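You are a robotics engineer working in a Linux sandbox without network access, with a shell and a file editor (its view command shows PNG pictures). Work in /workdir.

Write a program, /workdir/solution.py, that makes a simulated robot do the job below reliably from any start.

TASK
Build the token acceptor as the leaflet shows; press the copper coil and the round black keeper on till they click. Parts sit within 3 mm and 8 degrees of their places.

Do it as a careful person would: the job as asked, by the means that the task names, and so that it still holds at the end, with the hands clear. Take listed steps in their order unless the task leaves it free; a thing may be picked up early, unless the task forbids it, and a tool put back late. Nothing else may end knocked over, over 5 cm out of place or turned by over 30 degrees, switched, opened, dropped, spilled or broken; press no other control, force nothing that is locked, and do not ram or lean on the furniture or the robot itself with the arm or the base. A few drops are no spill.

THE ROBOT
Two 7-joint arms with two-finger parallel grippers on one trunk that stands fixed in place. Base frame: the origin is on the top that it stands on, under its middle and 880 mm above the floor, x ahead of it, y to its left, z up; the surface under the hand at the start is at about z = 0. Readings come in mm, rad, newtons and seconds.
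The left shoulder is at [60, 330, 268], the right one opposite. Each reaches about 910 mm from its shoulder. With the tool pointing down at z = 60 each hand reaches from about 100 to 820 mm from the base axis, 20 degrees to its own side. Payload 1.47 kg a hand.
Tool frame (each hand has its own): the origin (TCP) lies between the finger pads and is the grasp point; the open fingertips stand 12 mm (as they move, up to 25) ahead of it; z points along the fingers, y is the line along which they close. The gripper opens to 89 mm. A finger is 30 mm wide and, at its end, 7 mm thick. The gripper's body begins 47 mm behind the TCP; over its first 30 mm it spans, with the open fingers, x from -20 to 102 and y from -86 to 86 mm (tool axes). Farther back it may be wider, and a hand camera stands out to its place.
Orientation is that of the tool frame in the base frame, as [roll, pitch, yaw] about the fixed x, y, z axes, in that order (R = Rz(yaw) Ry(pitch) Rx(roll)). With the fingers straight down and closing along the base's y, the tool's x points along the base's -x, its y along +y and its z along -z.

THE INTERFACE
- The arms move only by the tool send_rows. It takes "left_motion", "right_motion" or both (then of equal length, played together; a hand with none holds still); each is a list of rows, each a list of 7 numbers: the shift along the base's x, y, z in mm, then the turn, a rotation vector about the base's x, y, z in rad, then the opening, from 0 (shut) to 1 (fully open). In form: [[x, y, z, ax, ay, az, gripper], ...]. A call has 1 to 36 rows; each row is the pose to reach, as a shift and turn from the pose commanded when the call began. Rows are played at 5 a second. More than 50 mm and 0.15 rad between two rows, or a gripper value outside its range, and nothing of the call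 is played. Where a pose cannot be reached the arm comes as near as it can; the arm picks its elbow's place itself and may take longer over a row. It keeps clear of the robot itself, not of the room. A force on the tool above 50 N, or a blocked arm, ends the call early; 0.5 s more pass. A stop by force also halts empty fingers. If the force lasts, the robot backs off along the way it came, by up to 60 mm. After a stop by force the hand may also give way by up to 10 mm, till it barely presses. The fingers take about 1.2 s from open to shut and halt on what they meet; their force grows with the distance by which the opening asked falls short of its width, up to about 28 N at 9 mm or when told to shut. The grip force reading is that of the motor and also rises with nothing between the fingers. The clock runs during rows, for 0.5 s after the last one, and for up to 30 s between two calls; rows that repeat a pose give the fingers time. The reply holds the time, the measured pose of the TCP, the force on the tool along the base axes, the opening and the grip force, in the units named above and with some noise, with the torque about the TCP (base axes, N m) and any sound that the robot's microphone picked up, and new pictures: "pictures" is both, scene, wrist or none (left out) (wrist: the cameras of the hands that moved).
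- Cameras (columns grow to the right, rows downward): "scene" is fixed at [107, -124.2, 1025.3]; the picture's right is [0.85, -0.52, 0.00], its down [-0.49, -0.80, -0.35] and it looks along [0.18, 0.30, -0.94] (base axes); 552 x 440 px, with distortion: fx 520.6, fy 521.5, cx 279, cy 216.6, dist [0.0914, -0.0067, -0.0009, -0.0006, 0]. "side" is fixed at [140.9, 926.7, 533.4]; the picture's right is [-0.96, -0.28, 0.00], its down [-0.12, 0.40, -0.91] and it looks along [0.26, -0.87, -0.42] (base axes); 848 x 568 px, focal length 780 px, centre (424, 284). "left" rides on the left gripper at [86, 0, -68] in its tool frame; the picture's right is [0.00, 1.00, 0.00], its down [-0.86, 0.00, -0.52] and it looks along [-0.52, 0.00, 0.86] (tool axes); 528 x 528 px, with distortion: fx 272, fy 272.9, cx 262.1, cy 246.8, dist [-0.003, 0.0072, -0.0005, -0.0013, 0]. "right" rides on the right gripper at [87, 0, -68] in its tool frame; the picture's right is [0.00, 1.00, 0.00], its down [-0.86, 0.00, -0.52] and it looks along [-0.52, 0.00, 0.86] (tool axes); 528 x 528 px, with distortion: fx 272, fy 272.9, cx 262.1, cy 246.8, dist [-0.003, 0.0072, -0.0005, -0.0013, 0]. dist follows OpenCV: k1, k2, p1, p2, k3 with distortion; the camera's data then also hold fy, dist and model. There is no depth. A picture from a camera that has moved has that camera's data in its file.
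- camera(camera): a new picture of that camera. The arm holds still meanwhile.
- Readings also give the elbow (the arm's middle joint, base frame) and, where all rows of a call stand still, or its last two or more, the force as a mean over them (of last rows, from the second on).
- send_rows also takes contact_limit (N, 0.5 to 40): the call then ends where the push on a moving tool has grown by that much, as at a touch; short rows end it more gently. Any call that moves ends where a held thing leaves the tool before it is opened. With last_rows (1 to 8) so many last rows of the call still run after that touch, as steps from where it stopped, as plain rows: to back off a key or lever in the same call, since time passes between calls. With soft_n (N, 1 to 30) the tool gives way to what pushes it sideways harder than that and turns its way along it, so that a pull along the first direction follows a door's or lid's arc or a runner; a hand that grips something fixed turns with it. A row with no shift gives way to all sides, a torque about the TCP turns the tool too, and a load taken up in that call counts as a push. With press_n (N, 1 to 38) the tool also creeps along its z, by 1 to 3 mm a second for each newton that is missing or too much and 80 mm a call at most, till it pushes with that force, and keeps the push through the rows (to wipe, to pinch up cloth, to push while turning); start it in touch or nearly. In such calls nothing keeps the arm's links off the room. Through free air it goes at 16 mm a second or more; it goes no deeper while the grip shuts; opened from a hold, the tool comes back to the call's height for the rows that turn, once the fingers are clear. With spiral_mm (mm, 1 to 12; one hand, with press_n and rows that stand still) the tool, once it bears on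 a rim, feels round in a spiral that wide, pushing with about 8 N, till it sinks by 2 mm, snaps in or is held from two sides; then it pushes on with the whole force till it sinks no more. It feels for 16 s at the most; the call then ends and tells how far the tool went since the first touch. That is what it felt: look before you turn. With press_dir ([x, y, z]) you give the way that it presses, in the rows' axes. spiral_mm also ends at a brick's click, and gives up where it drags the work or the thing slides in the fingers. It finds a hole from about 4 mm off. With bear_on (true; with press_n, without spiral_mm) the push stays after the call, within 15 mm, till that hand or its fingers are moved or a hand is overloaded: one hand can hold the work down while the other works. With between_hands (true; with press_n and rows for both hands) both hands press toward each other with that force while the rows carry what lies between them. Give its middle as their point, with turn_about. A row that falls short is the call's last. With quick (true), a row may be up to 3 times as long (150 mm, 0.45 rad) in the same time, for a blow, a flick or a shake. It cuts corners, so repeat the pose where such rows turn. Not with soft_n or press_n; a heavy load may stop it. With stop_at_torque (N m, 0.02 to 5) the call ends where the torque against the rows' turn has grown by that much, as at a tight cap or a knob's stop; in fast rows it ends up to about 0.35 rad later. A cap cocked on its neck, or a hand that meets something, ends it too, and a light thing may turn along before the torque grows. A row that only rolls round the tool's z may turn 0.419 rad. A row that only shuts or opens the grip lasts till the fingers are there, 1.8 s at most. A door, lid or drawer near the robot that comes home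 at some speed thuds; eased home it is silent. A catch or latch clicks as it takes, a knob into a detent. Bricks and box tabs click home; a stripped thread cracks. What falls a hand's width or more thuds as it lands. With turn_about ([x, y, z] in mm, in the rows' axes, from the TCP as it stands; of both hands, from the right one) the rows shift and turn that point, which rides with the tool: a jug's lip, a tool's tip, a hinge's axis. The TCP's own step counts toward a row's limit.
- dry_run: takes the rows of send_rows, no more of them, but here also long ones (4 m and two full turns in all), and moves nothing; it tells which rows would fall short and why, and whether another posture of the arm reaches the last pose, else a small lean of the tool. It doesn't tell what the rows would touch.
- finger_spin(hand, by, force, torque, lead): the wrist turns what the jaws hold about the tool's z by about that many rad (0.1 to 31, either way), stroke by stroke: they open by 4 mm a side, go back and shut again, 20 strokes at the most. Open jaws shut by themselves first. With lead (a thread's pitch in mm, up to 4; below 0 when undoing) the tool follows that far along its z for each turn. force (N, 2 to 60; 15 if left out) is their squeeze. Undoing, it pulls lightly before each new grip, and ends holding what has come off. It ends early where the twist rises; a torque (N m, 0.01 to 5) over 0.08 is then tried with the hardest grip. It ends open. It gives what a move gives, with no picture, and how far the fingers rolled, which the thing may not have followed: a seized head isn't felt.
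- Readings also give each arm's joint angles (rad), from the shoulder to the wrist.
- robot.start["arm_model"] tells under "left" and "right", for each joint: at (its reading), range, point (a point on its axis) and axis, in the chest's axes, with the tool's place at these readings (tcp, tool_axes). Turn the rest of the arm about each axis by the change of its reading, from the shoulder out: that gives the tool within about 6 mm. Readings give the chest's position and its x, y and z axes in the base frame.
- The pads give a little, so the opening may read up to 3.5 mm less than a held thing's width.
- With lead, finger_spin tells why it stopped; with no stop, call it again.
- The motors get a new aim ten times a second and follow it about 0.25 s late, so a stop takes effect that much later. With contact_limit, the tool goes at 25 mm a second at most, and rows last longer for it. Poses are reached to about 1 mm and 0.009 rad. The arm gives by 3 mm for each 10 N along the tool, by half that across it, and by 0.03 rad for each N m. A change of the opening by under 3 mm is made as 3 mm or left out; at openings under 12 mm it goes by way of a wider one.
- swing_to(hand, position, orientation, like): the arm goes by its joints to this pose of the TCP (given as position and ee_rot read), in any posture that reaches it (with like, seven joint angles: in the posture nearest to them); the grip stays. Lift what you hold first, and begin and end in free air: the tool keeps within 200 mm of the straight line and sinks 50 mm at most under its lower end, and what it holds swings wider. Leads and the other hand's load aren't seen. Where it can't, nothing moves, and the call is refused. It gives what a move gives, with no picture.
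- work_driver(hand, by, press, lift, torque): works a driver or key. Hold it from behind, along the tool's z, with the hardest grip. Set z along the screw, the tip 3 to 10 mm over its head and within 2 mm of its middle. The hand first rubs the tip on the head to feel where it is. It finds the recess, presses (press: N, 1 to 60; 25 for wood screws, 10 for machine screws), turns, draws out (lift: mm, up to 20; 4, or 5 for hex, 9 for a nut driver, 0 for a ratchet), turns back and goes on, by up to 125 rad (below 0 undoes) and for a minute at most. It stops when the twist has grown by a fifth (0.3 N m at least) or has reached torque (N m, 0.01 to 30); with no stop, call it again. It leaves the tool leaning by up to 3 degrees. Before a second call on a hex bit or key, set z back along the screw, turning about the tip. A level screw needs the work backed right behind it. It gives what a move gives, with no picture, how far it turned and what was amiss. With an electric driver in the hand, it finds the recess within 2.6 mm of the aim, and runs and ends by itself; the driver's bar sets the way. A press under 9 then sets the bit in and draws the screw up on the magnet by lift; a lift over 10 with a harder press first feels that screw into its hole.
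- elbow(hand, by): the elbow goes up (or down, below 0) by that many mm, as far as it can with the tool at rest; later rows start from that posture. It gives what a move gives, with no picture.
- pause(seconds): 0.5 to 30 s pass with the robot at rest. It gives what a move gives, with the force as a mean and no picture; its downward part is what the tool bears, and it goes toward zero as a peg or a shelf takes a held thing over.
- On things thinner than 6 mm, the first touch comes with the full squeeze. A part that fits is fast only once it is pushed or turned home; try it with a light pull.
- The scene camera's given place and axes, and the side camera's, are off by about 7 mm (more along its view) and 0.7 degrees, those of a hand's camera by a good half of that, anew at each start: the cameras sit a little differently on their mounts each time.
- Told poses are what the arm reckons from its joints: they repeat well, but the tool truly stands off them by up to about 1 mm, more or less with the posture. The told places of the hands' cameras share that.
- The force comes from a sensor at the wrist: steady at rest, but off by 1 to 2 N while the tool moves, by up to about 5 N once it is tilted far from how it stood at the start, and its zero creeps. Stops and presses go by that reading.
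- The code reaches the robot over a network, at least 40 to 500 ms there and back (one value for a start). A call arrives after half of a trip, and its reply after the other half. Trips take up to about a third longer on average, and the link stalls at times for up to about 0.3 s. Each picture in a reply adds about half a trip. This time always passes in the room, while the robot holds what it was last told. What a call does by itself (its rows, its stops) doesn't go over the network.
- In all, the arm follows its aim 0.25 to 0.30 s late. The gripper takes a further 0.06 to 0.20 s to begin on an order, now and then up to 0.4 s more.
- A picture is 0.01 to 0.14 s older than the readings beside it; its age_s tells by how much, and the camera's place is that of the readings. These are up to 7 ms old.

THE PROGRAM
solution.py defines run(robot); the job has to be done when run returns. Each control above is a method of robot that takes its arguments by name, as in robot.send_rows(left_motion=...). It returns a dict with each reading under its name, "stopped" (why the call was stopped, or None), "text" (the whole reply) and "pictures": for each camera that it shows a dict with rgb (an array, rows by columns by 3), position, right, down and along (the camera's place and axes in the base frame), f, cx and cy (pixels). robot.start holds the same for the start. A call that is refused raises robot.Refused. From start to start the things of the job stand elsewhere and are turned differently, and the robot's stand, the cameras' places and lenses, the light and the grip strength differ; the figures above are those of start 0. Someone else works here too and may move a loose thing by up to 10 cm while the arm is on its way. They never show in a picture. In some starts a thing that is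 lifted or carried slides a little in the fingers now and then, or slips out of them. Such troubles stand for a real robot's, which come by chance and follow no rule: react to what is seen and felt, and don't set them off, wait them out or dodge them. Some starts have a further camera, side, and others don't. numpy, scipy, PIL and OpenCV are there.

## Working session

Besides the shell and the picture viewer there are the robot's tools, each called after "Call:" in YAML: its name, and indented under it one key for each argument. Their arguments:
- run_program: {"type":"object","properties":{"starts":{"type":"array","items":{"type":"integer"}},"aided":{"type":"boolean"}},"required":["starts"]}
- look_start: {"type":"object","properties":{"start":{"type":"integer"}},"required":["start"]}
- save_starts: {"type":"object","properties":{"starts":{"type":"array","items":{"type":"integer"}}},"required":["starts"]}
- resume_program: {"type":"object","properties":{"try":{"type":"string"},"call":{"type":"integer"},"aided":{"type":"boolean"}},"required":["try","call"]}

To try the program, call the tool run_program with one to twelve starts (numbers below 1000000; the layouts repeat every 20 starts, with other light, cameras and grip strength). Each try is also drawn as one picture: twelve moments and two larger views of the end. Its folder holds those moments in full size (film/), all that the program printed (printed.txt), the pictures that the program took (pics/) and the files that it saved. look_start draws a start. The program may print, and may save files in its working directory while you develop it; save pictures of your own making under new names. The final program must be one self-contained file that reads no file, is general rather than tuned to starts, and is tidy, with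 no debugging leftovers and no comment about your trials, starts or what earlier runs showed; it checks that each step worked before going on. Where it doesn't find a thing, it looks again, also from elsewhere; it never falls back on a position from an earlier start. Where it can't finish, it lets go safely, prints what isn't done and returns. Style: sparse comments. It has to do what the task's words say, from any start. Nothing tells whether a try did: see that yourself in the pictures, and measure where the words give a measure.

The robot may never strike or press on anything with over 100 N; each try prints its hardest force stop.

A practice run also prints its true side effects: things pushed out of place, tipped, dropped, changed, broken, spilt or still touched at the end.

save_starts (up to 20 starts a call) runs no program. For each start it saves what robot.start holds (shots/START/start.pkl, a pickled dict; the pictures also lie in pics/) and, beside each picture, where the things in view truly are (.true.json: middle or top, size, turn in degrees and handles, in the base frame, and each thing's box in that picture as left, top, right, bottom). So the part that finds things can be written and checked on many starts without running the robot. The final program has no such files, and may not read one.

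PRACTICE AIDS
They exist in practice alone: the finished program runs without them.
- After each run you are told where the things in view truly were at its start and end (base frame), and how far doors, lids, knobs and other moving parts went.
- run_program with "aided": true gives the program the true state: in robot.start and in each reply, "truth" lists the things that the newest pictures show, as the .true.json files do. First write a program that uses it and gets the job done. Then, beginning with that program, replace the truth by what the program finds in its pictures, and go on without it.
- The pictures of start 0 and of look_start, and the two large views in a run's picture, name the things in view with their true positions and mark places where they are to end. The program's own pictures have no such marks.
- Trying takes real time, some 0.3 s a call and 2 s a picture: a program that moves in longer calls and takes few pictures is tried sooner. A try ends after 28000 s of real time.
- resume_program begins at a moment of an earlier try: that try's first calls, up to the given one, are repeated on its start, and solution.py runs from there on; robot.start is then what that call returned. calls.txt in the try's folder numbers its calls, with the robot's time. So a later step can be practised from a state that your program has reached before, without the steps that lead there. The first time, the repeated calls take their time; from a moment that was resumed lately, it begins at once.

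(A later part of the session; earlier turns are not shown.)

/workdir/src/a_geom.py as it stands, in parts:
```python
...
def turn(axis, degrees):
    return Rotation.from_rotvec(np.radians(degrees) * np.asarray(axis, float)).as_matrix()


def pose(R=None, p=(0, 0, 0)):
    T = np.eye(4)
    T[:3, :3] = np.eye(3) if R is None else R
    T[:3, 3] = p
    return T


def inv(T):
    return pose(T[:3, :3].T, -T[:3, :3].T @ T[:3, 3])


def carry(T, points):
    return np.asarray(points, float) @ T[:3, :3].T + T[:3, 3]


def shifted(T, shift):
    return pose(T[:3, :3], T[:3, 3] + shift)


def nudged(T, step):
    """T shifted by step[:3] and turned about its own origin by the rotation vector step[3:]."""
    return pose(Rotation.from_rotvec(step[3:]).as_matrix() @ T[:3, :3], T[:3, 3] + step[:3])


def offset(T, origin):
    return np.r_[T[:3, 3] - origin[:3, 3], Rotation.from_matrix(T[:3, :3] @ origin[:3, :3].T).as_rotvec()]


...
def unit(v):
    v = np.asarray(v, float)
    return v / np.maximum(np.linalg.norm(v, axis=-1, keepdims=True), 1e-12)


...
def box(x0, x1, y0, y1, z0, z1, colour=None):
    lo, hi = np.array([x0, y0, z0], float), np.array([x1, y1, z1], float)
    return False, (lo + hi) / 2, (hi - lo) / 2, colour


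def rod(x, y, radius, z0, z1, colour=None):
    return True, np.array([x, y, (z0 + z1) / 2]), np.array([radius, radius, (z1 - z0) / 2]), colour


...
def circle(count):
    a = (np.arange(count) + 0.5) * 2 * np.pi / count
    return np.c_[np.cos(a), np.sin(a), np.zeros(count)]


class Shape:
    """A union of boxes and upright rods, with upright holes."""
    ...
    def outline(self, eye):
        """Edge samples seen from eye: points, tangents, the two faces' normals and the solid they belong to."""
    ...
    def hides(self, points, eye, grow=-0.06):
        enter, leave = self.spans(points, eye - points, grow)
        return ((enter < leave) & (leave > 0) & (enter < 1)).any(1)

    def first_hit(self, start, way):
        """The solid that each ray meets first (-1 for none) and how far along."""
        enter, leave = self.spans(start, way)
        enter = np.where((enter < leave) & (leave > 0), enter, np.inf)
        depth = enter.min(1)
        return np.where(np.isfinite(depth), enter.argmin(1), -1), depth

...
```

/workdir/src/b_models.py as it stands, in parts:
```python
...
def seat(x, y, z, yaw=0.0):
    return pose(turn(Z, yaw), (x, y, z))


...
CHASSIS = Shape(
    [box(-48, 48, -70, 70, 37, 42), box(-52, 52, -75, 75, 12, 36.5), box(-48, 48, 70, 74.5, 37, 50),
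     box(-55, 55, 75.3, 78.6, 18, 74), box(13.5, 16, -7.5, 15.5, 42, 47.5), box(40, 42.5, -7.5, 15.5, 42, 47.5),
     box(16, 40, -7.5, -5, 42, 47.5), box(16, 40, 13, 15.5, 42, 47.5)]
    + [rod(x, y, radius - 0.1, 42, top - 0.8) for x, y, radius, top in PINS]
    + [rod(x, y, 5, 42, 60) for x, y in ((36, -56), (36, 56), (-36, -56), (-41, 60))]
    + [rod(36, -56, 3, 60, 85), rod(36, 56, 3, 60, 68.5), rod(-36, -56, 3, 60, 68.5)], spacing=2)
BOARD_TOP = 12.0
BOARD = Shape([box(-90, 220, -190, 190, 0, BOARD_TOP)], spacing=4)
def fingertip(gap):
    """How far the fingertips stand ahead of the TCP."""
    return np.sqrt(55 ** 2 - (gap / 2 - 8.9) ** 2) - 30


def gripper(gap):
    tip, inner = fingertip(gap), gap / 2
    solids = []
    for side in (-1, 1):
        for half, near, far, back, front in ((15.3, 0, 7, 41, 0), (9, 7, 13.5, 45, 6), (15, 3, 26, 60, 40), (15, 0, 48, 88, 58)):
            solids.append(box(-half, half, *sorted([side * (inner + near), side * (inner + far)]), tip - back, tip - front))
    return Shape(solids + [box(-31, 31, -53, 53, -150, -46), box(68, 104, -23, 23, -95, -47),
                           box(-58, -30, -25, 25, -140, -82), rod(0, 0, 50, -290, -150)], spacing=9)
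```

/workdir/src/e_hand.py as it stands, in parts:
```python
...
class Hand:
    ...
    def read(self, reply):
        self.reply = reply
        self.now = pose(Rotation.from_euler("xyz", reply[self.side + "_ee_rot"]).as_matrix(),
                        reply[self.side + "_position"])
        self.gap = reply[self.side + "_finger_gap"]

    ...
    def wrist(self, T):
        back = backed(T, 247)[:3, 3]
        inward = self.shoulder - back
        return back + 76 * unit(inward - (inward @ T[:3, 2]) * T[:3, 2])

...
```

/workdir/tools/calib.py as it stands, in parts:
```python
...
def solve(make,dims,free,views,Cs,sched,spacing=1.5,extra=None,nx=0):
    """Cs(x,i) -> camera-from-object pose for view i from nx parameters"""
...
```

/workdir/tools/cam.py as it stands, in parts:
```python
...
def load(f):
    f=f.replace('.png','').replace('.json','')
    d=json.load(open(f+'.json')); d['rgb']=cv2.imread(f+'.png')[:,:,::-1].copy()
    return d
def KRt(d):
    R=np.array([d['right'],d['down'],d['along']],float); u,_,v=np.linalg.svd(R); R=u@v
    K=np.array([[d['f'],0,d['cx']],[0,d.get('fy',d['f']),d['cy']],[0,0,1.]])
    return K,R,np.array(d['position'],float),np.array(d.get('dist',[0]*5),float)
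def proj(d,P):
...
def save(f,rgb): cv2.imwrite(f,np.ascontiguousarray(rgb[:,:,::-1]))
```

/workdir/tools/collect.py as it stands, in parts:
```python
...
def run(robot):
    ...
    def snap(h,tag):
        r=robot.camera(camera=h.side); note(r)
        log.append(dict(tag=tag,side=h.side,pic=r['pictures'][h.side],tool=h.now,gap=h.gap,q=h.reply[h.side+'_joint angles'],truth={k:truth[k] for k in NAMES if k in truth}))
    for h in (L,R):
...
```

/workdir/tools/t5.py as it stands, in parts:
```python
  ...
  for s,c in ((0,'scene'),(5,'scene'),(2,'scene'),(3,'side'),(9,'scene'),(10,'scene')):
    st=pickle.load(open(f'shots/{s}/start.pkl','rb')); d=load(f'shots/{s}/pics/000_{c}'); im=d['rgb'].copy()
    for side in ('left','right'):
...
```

View /workdir/out/a.png

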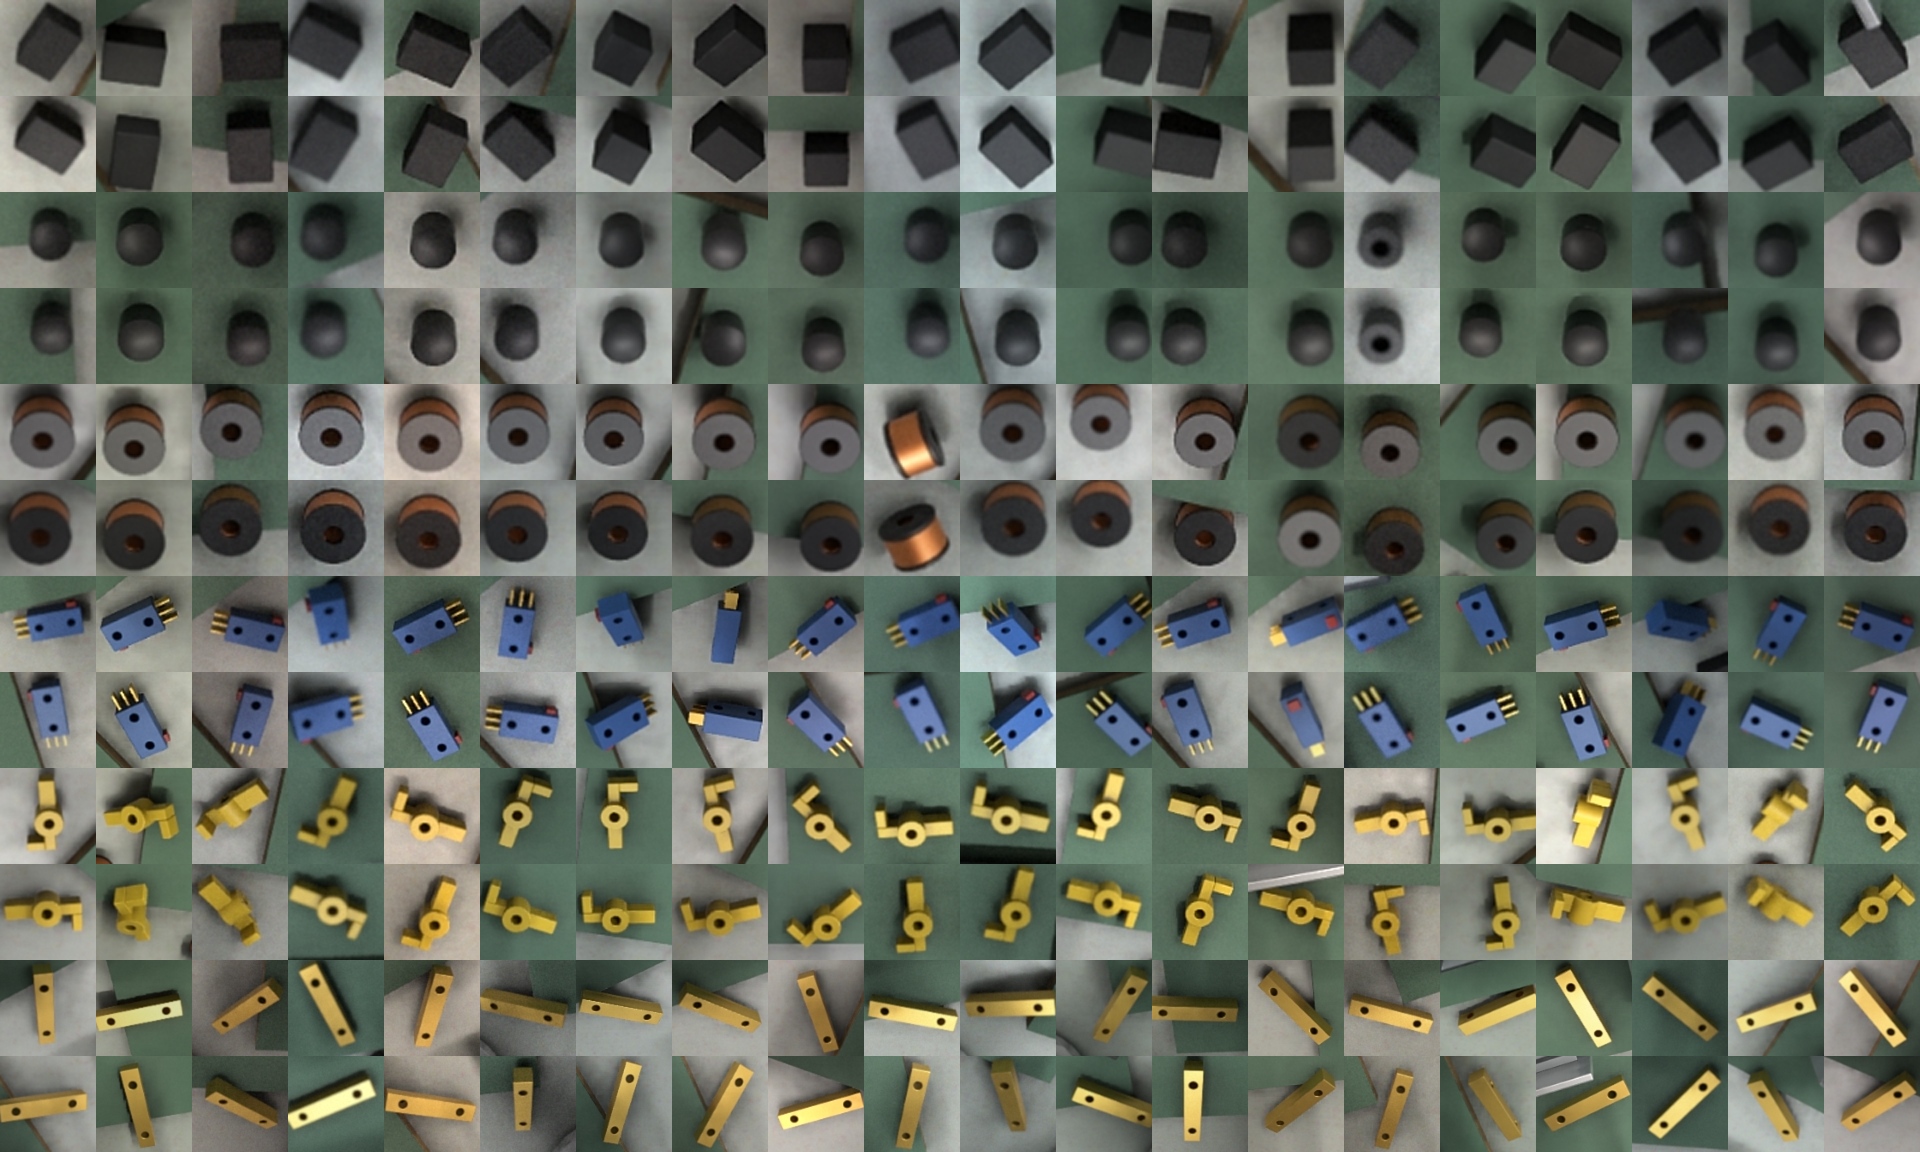

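```bash
cd /workdir && cat > src/c_view.py <<'EOF'
from b_models import *


# ---------------------------------------------------------------- pictures

def ramp(value, low, high):
    """-1 at low and beyond, 1 at high and beyond."""
    return np.clip(2 * (value - low) / (high - low) - 1, -1, 1)


def sample(image, uv, how=cv2.INTER_LINEAR):
    uv = uv.astype(np.float32)
    return cv2.remap(image, uv[..., 0], uv[..., 1], how)


def camera_pose(picture):
    u, _, v = np.linalg.svd(np.array([picture[axis] for axis in ("right", "down", "along")], float).T)
    return pose(u @ v, picture["position"])


BOARD_TINT = np.array([-0.19, -0.13])
TABLE_TINT = np.array([-0.01, -0.02])


class View:
    """A picture, where it was taken from, and the things (shape, pose) that may stand in the way."""

    def __init__(self, picture, mount=np.eye(4), blockers=()):
        self.told = camera_pose(picture)
        self.T = self.told @ mount
        self.blockers = list(blockers)
        self.focal = np.array([picture["f"], picture.get("fy", picture["f"])], float)
        self.centre = np.array([picture["cx"], picture["cy"]], float)
        self.dist = np.array(picture.get("dist", np.zeros(5)), float)
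        self.rgb = picture["rgb"].astype(np.float32)
        self.size = np.array(self.rgb.shape[1::-1])
        self.image = cv2.GaussianBlur(self.rgb, (0, 0), 0.6)
        logs = np.log(cv2.GaussianBlur(self.rgb, (0, 0), 0.8) + 8)
        self.tint = logs[..., ::2] - logs[..., 1:2]
        self.light = logs.mean(2)
        self.maps = {}

    @property
    def eye(self):
        return self.T[:3, 3]

    def pixels(self, local):
        xy = local[..., :2] / np.maximum(local[..., 2:], 5)
        near = np.clip(xy, -1.2, 1.2)
        x, y = near[..., 0], near[..., 1]
        r2 = x * x + y * y
        k1, k2, p1, p2, k3 = self.dist
        bend = np.stack([2 * p1 * x * y + p2 * (r2 + 2 * x * x), p1 * (r2 + 2 * y * y) + 2 * p2 * x * y], -1)
        return (xy + near * (r2 * (k1 + r2 * (k2 + r2 * k3)))[..., None] + bend) * self.focal + self.centre

    def project(self, points):
        return self.pixels(carry(inv(self.T), points))

    def rays(self, uv):
        local = np.concatenate([(uv - self.centre) / self.focal, np.ones(uv.shape[:-1] + (1,))], -1)
        for _ in range(2):
            local[..., :2] += (uv - self.pixels(local * 10)) / self.focal
        return local @ self.T[:3, :3].T

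    def on_level(self, uv, height):
        way = self.rays(uv)
        return self.eye + way * ((height - self.eye[2]) / np.minimum(way[..., 2:], -1e-3))

    def scale(self, point):
        """Pixels for a millimetre at a point."""
        return self.focal[0] / max((point - self.eye) @ self.T[:3, 2], 5)

    def shows(self, points, margin=4):
        uv = self.project(points)
        return ((uv > margin) & (uv < self.size - 1 - margin)).all(-1)

    def blocked(self, points, grow=0.4):
        hidden = np.zeros(len(points), bool)
        for shape, T in self.blockers:
            back = inv(T)
            hidden |= shape.hides(carry(back, points), carry(back, self.eye), grow)
        return hidden

    def cover(self, shape, T, solids=None, grow=0, corner=(0, 0), size=None):
        """The pixels that a shape covers."""
        mask = np.zeros(tuple((self.size if size is None else size)[::-1]), np.uint8)
        local = inv(self.T) @ T
        for index in range(len(shape.hulls)) if solids is None else solids:
            points = carry(local, shape.hulls[index])
            if points[:, 2].max() > 20:
                hull = cv2.convexHull(np.round((self.pixels(points) - corner) * 16).astype(np.int32))
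                cv2.fillConvexPoly(mask, hull, 1, shift=4)
        return (cv2.dilate(mask, np.ones((2 * grow + 1,) * 2, np.uint8)) if grow else mask) > 0

    def segment(self, frame):
        """Score each pixel from -1 to 1 for each of the parts' colours; 0 where nothing can be told."""
        grid = np.stack(np.meshgrid(*(np.arange(n, dtype=float) for n in self.size // 2)), -1) * 2 + 0.5
        spots = [cv2.resize(carry(inv(frame), self.on_level(grid, z)).astype(np.float32), tuple(self.size))
                 for z in (0, BOARD_TOP)]
        beyond = [(np.abs(spot[..., :2] - BOARD.centre[0, :2]) - BOARD.half[0, :2]).max(2) for spot in spots]
        board, table = beyond[1] < -1.5, np.minimum(*beyond) > 1.5
        unknown = np.zeros_like(board)
        for shape, T in self.blockers:
            if shape is not CHASSIS:
                unknown |= self.cover(shape, T, grow=2)
        chassis = self.cover(CHASSIS, frame, grow=3)
        fittings = self.cover(CHASSIS, frame, range(FIRST_PIN, len(CHASSIS.hulls)), grow=2)
        deck = cv2.erode(self.cover(DECK, frame).astype(np.uint8), np.ones((5, 5), np.uint8)) > 0
        deck &= ~fittings & ~self.cover(CHASSIS, frame, WALLS, grow=3)
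        self.clear = in_field(spots[0], frame) & ~unknown & ~chassis
        casts = np.r_[self.tint[board & self.clear][::7] - BOARD_TINT, self.tint[table & self.clear][::21] - TABLE_TINT]
        a, b = np.moveaxis(self.tint - (np.median(casts, 0) if len(casts) > 50 else 0), 2, 0)
        window = cv2.getStructuringElement(cv2.MORPH_RECT, (41, 41))
        around = cv2.resize(cv2.morphologyEx(cv2.GaussianBlur(self.light, (0, 0), 1.5)[::2, ::2], cv2.MORPH_CLOSE, window),
                            tuple(self.size))
        grey = np.minimum(ramp(a + 0.7 * b, -0.24, -0.06), ramp(np.hypot(a, b), 0.32, 0.16))
        dark = ramp(around - self.light + 0.55 * (board & ~chassis), 0.3, 0.7)
        black = np.minimum(grey, dark)
        copper = np.minimum.reduce([ramp(a, 0.06, 0.2), ramp(-b - 0.25 * a, -0.04, 0.08), ramp(a + 0.55 * b, -0.06, 0.06)])
        maps = {"black": black, "copper": copper, "coil": np.maximum(black, copper),
                "yellow": np.minimum.reduce([ramp(-b, 0.16, 0.3), ramp(a, -0.12, 0.04), ramp(-b - 1.2 * a, -0.05, 0.08)]),
                "red": np.minimum(ramp(a, 0.12, 0.36), ramp(0.4 * a + b, -0.08, 0.04)),
                "blue": np.minimum(ramp(b, 0.06, 0.24), ramp(b - a, 0.2, 0.4)),
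                "teal": np.minimum.reduce([ramp(b - a, 0.16, 0.38), ramp(a, -0.15, -0.35), ramp(0.4 * a + b, 0.05, -0.05)])}
        for colour, score in maps.items():
            doubt = unknown | fittings if colour == "yellow" else unknown
            if colour in ("black", "copper", "coil"):
                doubt = unknown | np.where(chassis, ~deck, ~(board | table) & (beyond[0] < 1.5) & (beyond[1] > -1.5) & self._rim(beyond))
            self.maps[colour] = np.where(doubt & ((score > 0) | unknown), 0, score).astype(np.float32)
        return self

    @staticmethod
    def _rim(beyond):
        return beyond[0] < beyond[1] + 0.5


def in_field(points, frame):
    """Whether points in the chassis' frame lie on the free part of the table, where loose parts are looked for."""
    x, y = points[..., 0], points[..., 1]
    base = carry(frame, points)
    feet = np.minimum(np.hypot(base[..., 0] - 60, np.abs(base[..., 1]) - 330), np.hypot(base[..., 0], base[..., 1]))
    return (x > -200) & (x < 232) & (np.abs(y) < 350) & (feet > 72)


# ---------------------------------------------------------------- fitting shapes to pictures

class Trace:
    """The edges of a shape as a view should show them; local is the shape's pose from the camera."""

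    def __init__(self, view, shape, local):
        self.view, self.shape, self.local = view, shape, local
        self.eye = inv(local)[:3, 3]
        points, tangents, face_a, face_b, owners = shape.outline(self.eye)
        seen = carry(local, points)
        uv = view.pixels(seen)
        keep = (seen[:, 2] > 20) & ((uv > 4) & (uv < view.size - 5)).all(1)
        keep[keep] = ~shape.hides(points[keep], self.eye)
        keep[keep] = ~view.blocked(carry(view.T, seen[keep]))
        step = view.pixels(carry(local, points + 0.1 * tangents)) - uv
        keep &= np.linalg.norm(step, axis=1) > 0.03
        self.points, self.owners, self.uv, self.along = points[keep], owners[keep], uv[keep], unit(step[keep])
        self.outward = unit(face_a + face_b)[keep]
        across = self.along[:, ::-1] * [1, -1]
        outer = view.pixels(carry(local, self.points + 0.1 * self.outward)) - self.uv
        self.across = across * np.where((across * outer).sum(1) < 0, -1, 1)[:, None]
        sight = self.eye - self.points
        self.turning = (face_a[keep] * sight).sum(1) * (face_b[keep] * sight).sum(1) < 0

    def _profiles(self, image, steps, how=cv2.INTER_LINEAR):
        line = self.uv[:, None] + self.across[:, None] * steps[:, None]
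        return sum(sample(image, line + side * self.along[:, None], how) for side in (-0.7, 0, 0.7)) / 3

    def to_edges(self, reach):
        """For each sample, how far across it the picture has an edge, and the weight of that."""
        steps = np.arange(-reach - 1, reach + 1.01, 0.5)
        profiles = self._profiles(self.view.image, steps, cv2.INTER_CUBIC)
        slope = np.linalg.norm(profiles[:, 2:] - profiles[:, :-2], axis=2)
        peaks = (slope[:, 1:-1] >= slope[:, 2:]) & (slope[:, 1:-1] > slope[:, :-2])
        merit = peaks * np.sqrt(slope[:, 1:-1]) * np.exp(-0.5 * (steps[2:-2] / (0.6 * reach)) ** 2)
        best, rows = merit.argmax(1) + 1, np.arange(len(merit))
        before, peak, after = (slope[rows, best + k] for k in (-1, 0, 1))
        shift = steps[best + 1] + 0.25 * (before - after) / np.minimum(before - 2 * peak + after, -1e-6)
        between = self.uv[None] - self.uv[:, None]
        beside, ahead = (np.abs((between * way[:, None]).sum(2)) for way in (self.across, self.along))
        crowded = ((beside > 0.6) & (beside < 2.8) & (ahead < 0.7 * beside + 1) & (beside > 0.8 * ahead)
                   & (np.abs(self.along @ self.along.T) > 0.8)).any(1)
        self.trust = np.where(crowded, 0.15, 1.0)
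        return np.clip(shift, -reach, reach), np.clip((peak - 3) / 10, 0, 1) * (merit.max(1) > 0) * self.trust

    def to_contour(self, reach, colour):
        """The same for the border of a coloured patch, along the shape's silhouette."""
        shape = self.shape
        outer = self.turning & (self.owners >= 0) & np.array([shape.colour[k] == shape.colour[0] or colour == "coil"
                                                              for k in self.owners])
        past = self.view.rays(self.uv + 1.5 * self.across) @ (inv(self.view.T @ self.local)[:3, :3]).T
        behind = shape.first_hit(self.eye, past)[0]
        outer &= np.array([k < 0 or (shape.colour[k] != shape.colour[0] and colour != "coil") for k in behind])
        steps = np.arange(-reach - 2, reach + 2.01, 0.5)
        gain = np.cumsum(self._profiles(self.view.maps[colour], steps), 1) / 2
        inner = np.arange(4, len(steps) - 4)
        contrast = np.minimum(gain[:, inner] - gain[:, inner - 4], gain[:, inner] - gain[:, inner + 4]) / 2
        best = (contrast - 0.4 * np.abs(steps[inner]) / reach).argmax(1)
        return steps[inner][best] + 0.25, np.clip(1.6 * contrast[np.arange(len(best)), best], 0, 1) * outer

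    def support(self):
        """The share of the edges that the picture bears out."""
        if len(self.uv) < 5:
            return 0.0, 0.0
        shift, weight = self.to_edges(2)
        return (np.sqrt(weight * self.trust) * np.exp(-0.5 * (shift / 0.7) ** 2)).sum(), self.trust.sum()


def adjust(terms, spread, stages, start=None):
    """Find the numbers that bring edges onto pictures.

    terms: (view, shape, function from the numbers to the shape's pose from the camera); spread: how far each
    number is expected from 0; stages: (reach in pixels, colour whose patch is fitted or None for plain edges).
    """
    spread = np.asarray(spread, float)
    x = np.zeros(len(spread)) if start is None else start
    for reach, colour in stages:
        misses, weights, slopes = [], [], []
        for view, shape, local in terms:
            trace = Trace(view, shape, local(x))
            if len(trace.uv) < 5:
                continue
            shift, weight = trace.to_contour(reach, colour) if colour else trace.to_edges(reach)
            moved = np.array([carry(local(x + step), trace.points) for step in 1e-4 * np.eye(len(x))])
            slopes.append(((view.pixels(moved) - trace.uv) * trace.across).sum(2).T / 1e-4)
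            misses.append(shift)
            weights.append(weight)
        if not misses:
            break
        miss, weight, slope = np.concatenate(misses), np.concatenate(weights), np.concatenate(slopes)
        noise = 0.6 + 0.25 * reach
        step = np.zeros(len(x))
        for tolerance in np.geomspace(reach, max(0.35, reach / 5), 6):
            trust = weight / (1 + ((miss - slope @ step) / tolerance) ** 2) / noise ** 2
            step = np.linalg.solve(slope.T @ (slope * trust[:, None]) + np.diag(spread ** -2),
                                   slope.T @ (trust * miss) - x / spread ** 2)
        x = x + step
    return x


def edge_stages(*reaches):
    return [(reach, None) for reach in reaches]


def edge_support(views, shape, T):
    found, sought = np.sum([Trace(view, shape, inv(view.T) @ T).support() for view in views], 0)
    return found / max(sought, 10)


def slid(frame, x):
    return nudged(frame, np.array([x[0], x[1], 0, 0, 0, x[2]]))


def find_board(views):
    """The chassis' frame, roughly: where a green oblong with a gap for the chassis fits the pictures best."""
    cell = 4.0
    x, y = np.meshgrid(np.arange(-40, 720, cell), np.arange(-640, 640, cell), indexing="ij")
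    points = np.stack([x, y, np.full_like(x, BOARD_TOP)], -1)
    votes, count = 0, 0
    for view in views:
        green = ramp(-view.tint.sum(2), 0.08, 0.3) * (np.abs(view.tint).max(2) < 0.45)
        for shape, T in view.blockers:
            green[view.cover(shape, T, grow=2)] = 0
        seen = view.shows(points)
        votes, count = votes + sample(green, view.project(points)) * seen, count + seen
    top = (votes / np.maximum(count, 1)).astype(np.float32)
    u, v = np.meshgrid(np.arange(-60, 76) * cell, np.arange(-70, 71) * cell, indexing="ij")
    best = -np.inf, None
    for yaw in np.arange(-30, 31, 2):
        local = np.stack([u, v, np.zeros_like(u)], -1) @ turn(Z, yaw)
        beyond = (np.abs(local - BOARD.centre[0]) - BOARD.half[0])[..., :2].max(2)
        gap = (np.abs(local[..., 0]) < 55) & (np.abs(local[..., 1]) < 78)
        pattern = np.where(beyond < 0, np.where(gap, -1, 1), np.where(beyond < 20, -1, 0)).astype(np.float32)
        _, score, _, (j, i) = cv2.minMaxLoc(cv2.matchTemplate(top, pattern, cv2.TM_CCORR))
        if score > best[0]:
            best = score, seat(x[i + 60, 0], y[0, j + 70], 0, yaw)
    return best[1]


def calibrate(views, frame):
    """How the camera truly sits on its hand, and the chassis' frame, from views with the wrist turned."""
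    def term(index):
        wander = slice(9 + 3 * index, 12 + 3 * index)
        return lambda x: inv(shifted(views[index].told, x[wander]) @ nudged(np.eye(4), x[3:9])) @ slid(frame, x)

    spread = [20, 20, 0.1] + [4, 4, 6] + [0.012] * 3 + [0.2] * 3 * len(views)
    x = None
    for shapes, reaches in (((CHASSIS, BOARD), (14, 14, 10, 8, 6)), ((CHASSIS,), (4, 3, 2, 2))):
        terms = [(view, shape, term(index)) for index, view in enumerate(views) for shape in shapes]
        x = adjust(terms, spread, edge_stages(*reaches), x)
    return nudged(np.eye(4), x[3:9]), slid(frame, x)
EOF
python3 - <<'EOF'
import re
s=open('/workdir/src/b_models.py').read()
s=s.replace('BOARD_TOP = 12.0','WALLS, FIRST_PIN = (2, 3), 8\nDECK = Shape([box(-48, 48, -70, 70, 41.9, 42)], spacing=4)\nBOARD_TOP = 12.0')
open('/workdir/src/b_models.py','w').write(s)
EOF
cat > tools/off.py <<'EOF'
import sys,pickle,time,os; sys.path.insert(0,'/workdir/src'); sys.path.insert(0,'/workdir/tools')
from c_view import *
from cam import save
np.set_printoptions(precision=2,suppress=True,linewidth=170)
def data(s): return pickle.load(open(f'/workdir/data/{s}.pkl','rb'))
def mk(e,mount=np.eye(4),frame=None):
    v=View(e['pic'],mount,[(gripper(e['gap']),e['tool'])]+([(CHASSIS,frame)] if frame is not None else []))
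    v.e=e
    return v.segment(frame) if frame is not None else v
def draw(v,items,box_=None,scale=3,base=None):
    x0,y0,x1,y1=box_ or (0,0,528,330)
    M=np.array([[scale,0,-x0*scale],[0,scale,-y0*scale]],float)
    im=cv2.warpAffine((v.rgb if base is None else base).astype(np.uint8),M,(int((x1-x0)*scale),int((y1-y0)*scale)),flags=cv2.INTER_CUBIC)
    for shape,T in items:
        C=inv(v.T)@T; eye=inv(C)[:3,3]; P=shape.outline(eye)[0]; P=P[~shape.hides(P,eye)]
        for u in (v.pixels(carry(C,P))-[x0,y0])*scale:
            if abs(u).max()<5000: cv2.circle(im,(int(round(u[0])),int(round(u[1]))),1 if scale>2.5 else 0,(255,0,255),-1)
    return im
def sheet(ims,n,f='/workdir/out/a.png'):
    ims=list(ims)
    while len(ims)%n: ims.append(ims[0]*0)
    save(f,np.vstack([np.hstack(ims[i:i+n]) for i in range(0,len(ims),n)]))
EOF
cat > tools/u1.py <<'EOF'
from off import *
out={}
for s in map(int,sys.argv[1:]):
    D=data(s); out[s]={}
    st=pickle.load(open(f'shots/{s}/start.pkl','rb'))
    F=find_board([View(st['pictures']['scene'])]); yaw=lambda F:np.degrees(np.arctan2(F[1,0],F[0,0]))
    print(s,'scene',F[:2,3]-[255,D['by']],yaw(F))
    for side in ('left','right'):
        t=time.time()
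        V=[mk(e) for e in D['log'] if e['side']==side and e['tag'] in('survey','calib')]
        F0=find_board(V); t1=time.time()
        m,F=calibrate(V[1:],F0)
        for v in V: v.T=v.told@m
        print('  ',side,F0[:2,3]-[255,D['by']],yaw(F0),'->',F[:2,3]-[255,D['by']],'%.2f'%yaw(F),m[:3,3],np.degrees(offset(m,np.eye(4))[3:]),np.array([edge_support([v],CHASSIS,F) for v in V]),'%.1f %.1f'%(t1-t,time.time()-t1))
        out[s][side]=(m,F)
    pickle.dump(out[s],open(f'data/cal{s}.pkl','wb'))
EOF
export OMP_NUM_THREADS=1 OPENBLAS_NUM_THREADS=1; (python3 tools/u1.py $(seq 0 9) > out/l0.txt 2>&1 & python3 tools/u1.py $(seq 10 19) > out/l1.txt 2>&1; wait); cat out/l0.txt out/l1.txt
```

```text
0 scene [  9. -14.] 0.0
   left [ -55. -430.] -29.999999999999996 -> [ -55. -430.] -30.00 [0. 0. 0.] [0. 0. 0.] [0. 0. 0. 0. 0.] 0.3 0.0
   right [ -55. -430.] -29.999999999999996 -> [ -55. -430.] -30.00 [0. 0. 0.] [0. 0. 0.] [0. 0. 0. 0. 0.] 0.3 0.1
1 scene [9. 8.] 0.0
   left [ -55. -280.] -29.999999999999996 -> [ -55. -280.] -30.00 [0. 0. 0.] [0. 0. 0.] [0. 0. 0. 0. 0.] 0.3 0.0
   right [ -55. -280.] -29.999999999999996 -> [ -55. -280.] -30.00 [0. 0. 0.] [0. 0. 0.] [0. 0. 0. 0. 0.] 0.3 0.1
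2 scene [ 9. 12.] 0.0
   left [ -55. -280.] -29.999999999999996 -> [ -55. -280.] -30.00 [0. 0. 0.] [0. 0. 0.] [0. 0. 0. 0. 0.] 0.3 0.0
   right [ -55. -280.] -29.999999999999996 -> [ -55. -280.] -30.00 [0. 0. 0.] [0. 0. 0.] [0. 0. 0. 0. 0.] 0.3 0.1
3 scene [-11.   4.] 0.0
   left [ -55. -280.] -29.999999999999996 -> [ -55. -280.] -30.00 [0. 0. 0.] [0. 0. 0.] [0. 0. 0. 0. 0.] 0.2 0.0
   right [ -55. -280.] -29.999999999999996 -> [ -55. -280.] -30.00 [0. 0. 0.] [0. 0. 0.] [0. 0. 0. 0. 0.] 0.2 0.1
4 scene [ 9. 16.] 2.0
   left [ -55. -280.] -29.999999999999996 -> [ -55. -280.] -30.00 [0. 0. 0.] [0. 0. 0.] [0. 0. 0. 0. 0.] 0.3 0.0
   right [ -55. -280.] -29.999999999999996 -> [ -55. -280.] -30.00 [0. 0. 0.] [0. 0. 0.] [0. 0. 0. 0. 0.] 0.2 0.1
5 scene [-3. 12.] 0.0
   left [ -55. -280.] -29.999999999999996 -> [ -55. -280.] -30.00 [0. 0. 0.] [0. 0. 0.] [0. 0. 0. 0. 0.] 0.3 0.0
   right [ -55. -280.] -29.999999999999996 -> [ -55. -280.] -30.00 [0. 0. 0.] [0. 0. 0.] [0. 0. 0. 0. 0.] 0.3 0.1
6 scene [-3.  8.] 0.0
   left [ -55. -380.] -29.999999999999996 -> [ -55. -380.] -30.00 [0. 0. 0.] [0. 0. 0.] [0. 0. 0. 0. 0.] 0.3 0.0
   right [ -55. -380.] -29.999999999999996 -> [ -55. -380.] -30.00 [0. 0. 0.] [0. 0. 0.] [0. 0. 0. 0. 0.] 0.3 0.1
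7 scene [-11.  12.] 0.0
   left [ -55. -380.] -29.999999999999996 -> [ -55. -380.] -30.00 [0. 0. 0.] [0. 0. 0.] [0. 0. 0. 0. 0.] 0.3 0.0
   right [ -55. -380.] -29.999999999999996 -> [ -55. -380.] -30.00 [0. 0. 0.] [0. 0. 0.] [0. 0. 0. 0. 0.] 0.3 0.1
8 scene [-19.   4.] 0.0
   left [ -55. -280.] -29.999999999999996 -> [ -55. -280.] -30.00 [0. 0. 0.] [0. 0. 0.] [0. 0. 0. 0. 0.] 0.3 0.0
   right [ -55. -280.] -29.999999999999996 -> [ -55. -280.] -30.00 [0. 0. 0.] [0. 0. 0.] [0. 0. 0. 0. 0.] 0.3 0.1
9 scene [5. 0.] 0.0
   left [ -55. -380.] -29.999999999999996 -> [ -55. -380.] -30.00 [0. 0. 0.] [0. 0. 0.] [0. 0. 0. 0. 0.] 0.3 0.0
   right [ -55. -380.] -29.999999999999996 -> [ -55. -380.] -30.00 [0. 0. 0.] [0. 0. 0.] [0. 0. 0. 0. 0.] 0.3 0.1
10 scene [-3.  6.] 0.0
   left [ -55. -430.] -29.999999999999996 -> [ -55. -430.] -30.00 [0. 0. 0.] [0. 0. 0.] [0. 0. 0. 0. 0.] 0.3 0.0
   right [ -55. -430.] -29.999999999999996 -> [ -55. -430.] -30.00 [0. 0. 0.] [0. 0. 0.] [0. 0. 0. 0. 0.] 0.3 0.1
11 scene [ 5. -4.] 0.0
   left [ -55. -280.] -29.999999999999996 -> [ -55. -280.] -30.00 [0. 0. 0.] [0. 0. 0.] [0. 0. 0. 0. 0.] 0.3 0.0
   right [ -55. -280.] -29.999999999999996 -> [ -55. -280.] -30.00 [0. 0. 0.] [0. 0. 0.] [0. 0. 0. 0. 0.] 0.2 0.1
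12 scene [ 1. -4.] 0.0
   left [ -55. -280.] -29.999999999999996 -> [ -55. -280.] -30.00 [0. 0. 0.] [0. 0. 0.] [0. 0. 0. 0. 0.] 0.2 0.0
   right [ -55. -280.] -29.999999999999996 -> [ -55. -280.] -30.00 [0. 0. 0.] [0. 0. 0.] [0. 0. 0. 0. 0.] 0.2 0.1
13 scene [ 5. -8.] 0.0
   left [ -55. -280.] -29.999999999999996 -> [ -55. -280.] -30.00 [0. 0. 0.] [0. 0. 0.] [0. 0. 0. 0. 0.] 0.3 0.0
   right [ -55. -280.] -29.999999999999996 -> [ -55. -280.] -30.00 [0. 0. 0.] [0. 0. 0.] [0. 0. 0. 0. 0.] 0.3 0.1
14 scene [-7. -4.] 0.0
   left [ -55. -280.] -29.999999999999996 -> [ -55. -280.] -30.00 [0. 0. 0.] [0. 0. 0.] [0. 0. 0. 0. 0.] 0.3 0.0
   right [ -55. -280.] -29.999999999999996 -> [ -55. -280.] -30.00 [0. 0. 0.] [0. 0. 0.] [0. 0. 0. 0. 0.] 0.3 0.1
15 scene [ 9. 12.] -2.0
   left [ -55. -480.] -29.999999999999996 -> [ -55. -480.] -30.00 [0. 0. 0.] [0. 0. 0.] [0. 0. 0. 0. 0.] 0.3 0.0
   right [ -55. -480.] -29.999999999999996 -> [ -55. -480.] -30.00 [0. 0. 0.] [0. 0. 0.] [0. 0. 0. 0. 0.] 0.3 0.1
16 scene [ 9. -8.] 0.0
   left [ -55. -280.] -29.999999999999996 -> [ -55. -280.] -30.00 [0. 0. 0.] [0. 0. 0.] [0. 0. 0. 0. 0.] 0.2 0.0
   right [ -55. -280.] -29.999999999999996 -> [ -55. -280.] -30.00 [0. 0. 0.] [0. 0. 0.] [0. 0. 0. 0. 0.] 0.3 0.1
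17 scene [ 5. -2.] 0.0
   left [ -55. -330.] -29.999999999999996 -> [ -55. -330.] -30.00 [0. 0. 0.] [0. 0. 0.] [0. 0. 0. 0. 0.] 0.3 0.0
   right [ -55. -330.] -29.999999999999996 -> [ -55. -330.] -30.00 [0. 0. 0.] [0. 0. 0.] [0. 0. 0. 0. 0.] 0.2 0.1
18 scene [5. 0.] 0.0
   left [ -55. -280.] -29.999999999999996 -> [ -55. -280.] -30.00 [0. 0. 0.] [0. 0. 0.] [0. 0. 0. 0. 0.] 0.3 0.0
   right [ -55. -280.] -29.999999999999996 -> [ -55. -280.] -30.00 [0. 0. 0.] [0. 0. 0.] [0. 0. 0. 0. 0.] 0.3 0.1
19 scene [-19.   0.] -2.0
   left [ -55. -280.] -29.999999999999996 -> [ -55. -280.] -30.00 [0. 0. 0.] [0. 0. 0.] [0. 0. 0. 0. 0.] 0.3 0.0
   right [ -55. -280.] -29.999999999999996 -> [ -55. -280.] -30.00 [0. 0. 0.] [0. 0. 0.] [0. 0. 0. 0. 0.] 0.3 0.1
```

```bash
cd /workdir && python3 - <<'EOF'
s=open('/workdir/src/b_models.py').read()
i=s.index('def gripper(gap)')
s=s[:i]+'''def gripper(gap, whole=False):
    """The fingers and the palm in the tool's frame; whole adds the camera and the wrist."""
    tip, inner = fingertip(gap), gap / 2
    solids = [box(-half, half, *sorted([side * (inner + near), side * (inner + far)]), tip - back, tip - front)
              for side in (-1, 1) for half, near, far, back, front in
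              ((15.3, 0, 7, 41, 0), (9, 7, 13.5, 45, 6), (15, 3, 26, 60, 40), (15, 0, 48, 88, 58))]
    solids.append(box(-31, 31, -53, 53, -150, -46))
    if whole:
        solids += [box(68, 104, -23, 23, -95, -47), box(-58, -30, -25, 25, -140, -82), rod(0, 0, 50, -290, -150)]
    return Shape(solids, spacing=9)
'''
open('/workdir/src/b_models.py','w').write(s)
EOF
export OMP_NUM_THREADS=1 OPENBLAS_NUM_THREADS=1; (python3 tools/u1.py $(seq 0 9) > out/l0.txt 2>&1 & python3 tools/u1.py $(seq 10 19) > out/l1.txt 2>&1; wait); cat out/l0.txt out/l1.txt | grep -v scene
```

```text
   left [1. 2.] 0.0 -> [ 1.   -0.16] 0.23 [ 2.27 -0.89  2.05] [-0.4   0.18  0.33] [0.65 0.74 0.67 0.73 0.7 ] 0.3 2.8
   right [1. 2.] 0.0 -> [ 0.24 -0.22] 0.12 [ -0.25   3.92 -11.14] [-0.22  0.11 -0.18] [0.61 0.68 0.66 0.73 0.7 ] 0.3 2.8
   left [1. 4.] 0.0 -> [0.12 0.49] 0.08 [ 3.97 -1.03 -2.61] [0.13 0.01 0.19] [0.68 0.73 0.68 0.76 0.7 ] 0.2 2.8
   right [1. 0.] 0.0 -> [0.4  0.18] -0.14 [2.49 0.89 4.22] [-0.29 -0.16  0.49] [0.58 0.71 0.73 0.75 0.74] 0.3 2.9
   left [1. 4.] 0.0 -> [0.19 0.19] -0.02 [3.97 3.35 0.44] [-0.04 -0.03 -0.25] [0.69 0.74 0.7  0.76 0.7 ] 0.3 2.9
   right [1. 0.] 0.0 -> [0.44 0.81] 0.05 [-3.62  0.02 -4.01] [-0.11  0.1   0.32] [0.67 0.71 0.69 0.75 0.69] 0.3 3.0
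   left [1. 0.] 2.0 -> [0.06 0.18] 0.04 [1.97 1.67 5.57] [ 0.08 -0.06 -0.03] [0.68 0.75 0.71 0.75 0.72] 0.3 2.8
   right [1. 4.] -2.0 -> [-0.4   0.68] -0.10 [4.37 0.98 7.71] [-0.46  0.03 -0.17] [0.46 0.63 0.65 0.66 0.6 ] 0.2 2.6
   left [-3.  4.] -2.0 -> [ 0.38 -0.05] 0.13 [ 0.13 -0.24  6.03] [ 0.21  0.45 -0.49] [0.67 0.75 0.7  0.72 0.71] 0.2 2.7
   right [1. 0.] 0.0 -> [0.01 0.26] -0.13 [-0.51 -1.78  0.8 ] [-0.62  0.16 -0.01] [0.61 0.72 0.72 0.75 0.74] 0.2 2.7
   left [5. 4.] 0.0 -> [-0.17  0.32] -0.15 [ 2.78  2.28 -1.44] [0.11 0.4  0.18] [0.65 0.75 0.7  0.76 0.7 ] 0.2 2.8
   right [-3.  4.] 0.0 -> [-0.23 -0.53] -0.04 [ 4.8   2.11 -0.73] [-0.08 -0.08  0.01] [0.51 0.69 0.71 0.75 0.71] 0.2 2.8
   left [1. 4.] 0.0 -> [-0.8  -0.03] 0.07 [ 3.81  3.11 -9.65] [ 0.14 -0.06  0.25] [0.52 0.77 0.72 0.78 0.74] 0.2 3.0
   right [1. 0.] 0.0 -> [-0.33  0.02] -0.09 [ 0.47  0.85 -2.26] [-0.17  0.14  0.21] [0.63 0.7  0.68 0.76 0.74] 0.2 2.8
   left [1. 0.] 0.0 -> [0.31 0.09] -0.08 [-1.31  0.43  0.06] [ 0.06  0.2  -0.02] [0.63 0.76 0.68 0.77 0.71] 0.3 2.9
   right [ 1. -4.] 0.0 -> [0.19 0.56] -0.23 [-1.66  2.12 -1.97] [ 0.26 -0.31 -0.27] [0.57 0.7  0.71 0.76 0.74] 0.2 3.0
   left [ 1. -4.] 0.0 -> [0.56 0.68] 0.18 [-4.7  -1.59 -2.84] [-0.11 -0.15 -0.01] [0.64 0.73 0.64 0.76 0.69] 0.3 3.3
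   right [-3.  0.] 0.0 -> [-0.64 -0.24] 0.03 [-0.72 -0.29 -5.99] [ 0.31 -0.33  0.11] [0.44 0.71 0.73 0.75 0.72] 0.3 3.1
   left [-3.  0.] 0.0 -> [ 0.21 -0.48] 0.10 [ 1.12 -3.04 -0.47] [-0.11 -0.22 -0.03] [0.59 0.75 0.67 0.77 0.71] 0.3 3.1
   right [ 1. -4.] 0.0 -> [ 0.05 -0.14] -0.14 [-4.01  1.06 -0.92] [-0.51 -0.16 -0.07] [0.59 0.67 0.62 0.68 0.65] 0.3 3.0
   left [ 1. -2.] 0.0 -> [-0.35 -0.35] 0.08 [0.7  2.57 7.44] [-0.28 -0.35  0.02] [0.54 0.74 0.66 0.74 0.67] 0.3 2.8
   right [ 1. -2.] 0.0 -> [-0.28 -0.19] -0.16 [-2.04  1.24  0.84] [ 0.18 -0.03  0.  ] [0.62 0.72 0.7  0.75 0.72] 0.2 2.6
   left [1. 4.] -2.0 -> [-0.03  0.34] 0.00 [ 1.91  6.19 -6.03] [-0.33 -0.11 -0.24] [0.61 0.73 0.68 0.74 0.7 ] 0.2 2.8
   right [ 5. -4.] -2.0 -> [0.5  0.96] 0.16 [-7.74  0.14 -0.49] [-0.25 -0.21  0.05] [0.63 0.72 0.68 0.75 0.7 ] 0.3 2.9
   left [1. 0.] 0.0 -> [0.24 0.26] 0.02 [-0.73 -0.25 -4.92] [-0.33 -0.16  0.06] [0.69 0.76 0.72 0.78 0.72] 0.3 2.8
   right [-3.  4.] 2.0 -> [0.17 0.41] -0.08 [4.94 0.13 2.44] [-0.12  0.26  0.47] [0.62 0.7  0.72 0.73 0.73] 0.3 2.7
   left [1. 0.] 0.0 -> [-0.03 -0.07] 0.28 [-0.25  0.93 -3.95] [-0.2   0.27  0.06] [0.52 0.7  0.66 0.75 0.73] 0.2 2.8
   right [ 1. -4.] 0.0 -> [-0.22  0.32] -0.00 [-2.98  0.17  3.88] [-0.03 -0.42  0.07] [0.6  0.71 0.67 0.73 0.68] 0.2 2.8
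   left [-3.  0.] 0.0 -> [-0.36  0.27] -0.32 [  2.01  -1.03 -10.17] [ 0.5  -0.34  0.09] [0.53 0.74 0.68 0.76 0.69] 0.2 2.8
   right [1. 4.] -2.0 -> [0.29 0.31] -0.03 [5.8  1.62 1.85] [ 0.12 -0.31 -0.71] [0.61 0.67 0.69 0.72 0.62] 0.2 2.6
   left [-3. -4.] 0.0 -> [0.36 0.23] -0.07 [-4.75 -0.98 -6.34] [ 0.01 -0.54  0.44] [0.66 0.75 0.71 0.76 0.72] 0.2 2.8
   right [1. 4.] 0.0 -> [0.38 0.46] -0.00 [ 2.18  2.58 -8.41] [-0.13  0.24  0.09] [0.62 0.69 0.66 0.74 0.71] 0.2 2.6
   left [1. 0.] 0.0 -> [0.27 0.  ] 0.23 [-0.08  2.22  0.68] [ 0.2  -0.16 -0.16] [0.62 0.75 0.7  0.76 0.73] 0.2 2.7
   right [1. 0.] -2.0 -> [-0.16  0.46] -0.11 [-0.01 -1.2   1.38] [-0.38  0.06 -0.38] [0.6  0.73 0.72 0.74 0.74] 0.2 2.7
   left [ 1. -2.] 0.0 -> [-0.13 -0.68] -0.31 [-3.    1.81  0.56] [ 0.26 -0.31  0.34] [0.49 0.71 0.64 0.73 0.66] 0.2 2.7
   right [ 1. -2.] 0.0 -> [-0.15 -0.17] -0.01 [-1.2  -0.18 -0.76] [-0.5   0.05  0.19] [0.64 0.68 0.65 0.74 0.67] 0.2 2.7
   left [-3.  4.] -2.0 -> [-1.46  0.5 ] -0.51 [ 0.11  3.7  -4.62] [-0.39 -0.02  0.4 ] [0.5  0.7  0.65 0.72 0.69] 0.2 2.8
   right [-3.  0.] 0.0 -> [-0.08  0.04] -0.11 [ 0.49 -1.64 -7.27] [ 0.15 -0.01 -0.17] [0.53 0.69 0.68 0.71 0.67] 0.2 2.9
   left [1. 0.] 0.0 -> [0.   0.21] -0.04 [0.57 1.26 0.18] [-0.17 -0.27  0.03] [0.66 0.74 0.73 0.74 0.72] 0.2 2.9
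   right [1. 0.] 0.0 -> [ 0.21 -0.29] -0.12 [-0.89  1.52 -0.34] [-0.22 -0.22  0.44] [0.59 0.69 0.71 0.73 0.68] 0.3 2.9
```

```bash
cd /workdir && python3 - <<'EOF'
s=open('/workdir/src/c_view.py').read()
s=s.replace("doubt = unknown | np.where(chassis, ~deck, ~(board | table) & (beyond[0] < 1.5) & (beyond[1] > -1.5) & self._rim(beyond))","doubt = unknown | np.where(chassis, ~deck, (beyond[0] < 1.5) & (beyond[1] > -1.5))")
s=s.replace('''
    @staticmethod
    def _rim(beyond):
        return beyond[0] < beyond[1] + 0.5
''','')
open('/workdir/src/c_view.py','w').write(s)
EOF
cat >> tools/off.py <<'EOF'
def cal(s): return pickle.load(open(f'/workdir/data/cal{s}.pkl','rb'))
def views(s,pick):
    D=data(s); c=cal(s)
    return [mk(e,*c[e['side']]) for e in D['log'] if pick(e)]
def paint(v):
    m=v.maps; im=np.full(v.rgb.shape,128.0)
    k=m['black'][...,None]; im=128-110*k*np.ones(3)
    for c,col in (('copper',(200,110,20)),('yellow',(255,240,0)),('red',(255,0,0)),('blue',(0,60,255)),('teal',(0,230,230))):
        w=np.clip(m[c],0,1)[...,None]; im=im*(1-w)+w*np.array(col)
    im[~v.clear]*=[0.85,1,0.85]
    return im.astype(np.uint8)
EOF
cat > tools/u2.py <<'EOF'
from off import *
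ims=[]
for s in map(int,sys.argv[2:]):
    t=time.time(); V=views(s,lambda e:any(t in e['tag'] for t in sys.argv[1].split(','))); print((time.time()-t)/len(V))
    for v in V: ims+=[v.rgb[:330].astype(np.uint8),paint(v)[:330]]
sheet(ims,4)
EOF
python3 tools/u2.py survey 6 14
```

```text
0.11235761642456055
0.0957040786743164
```

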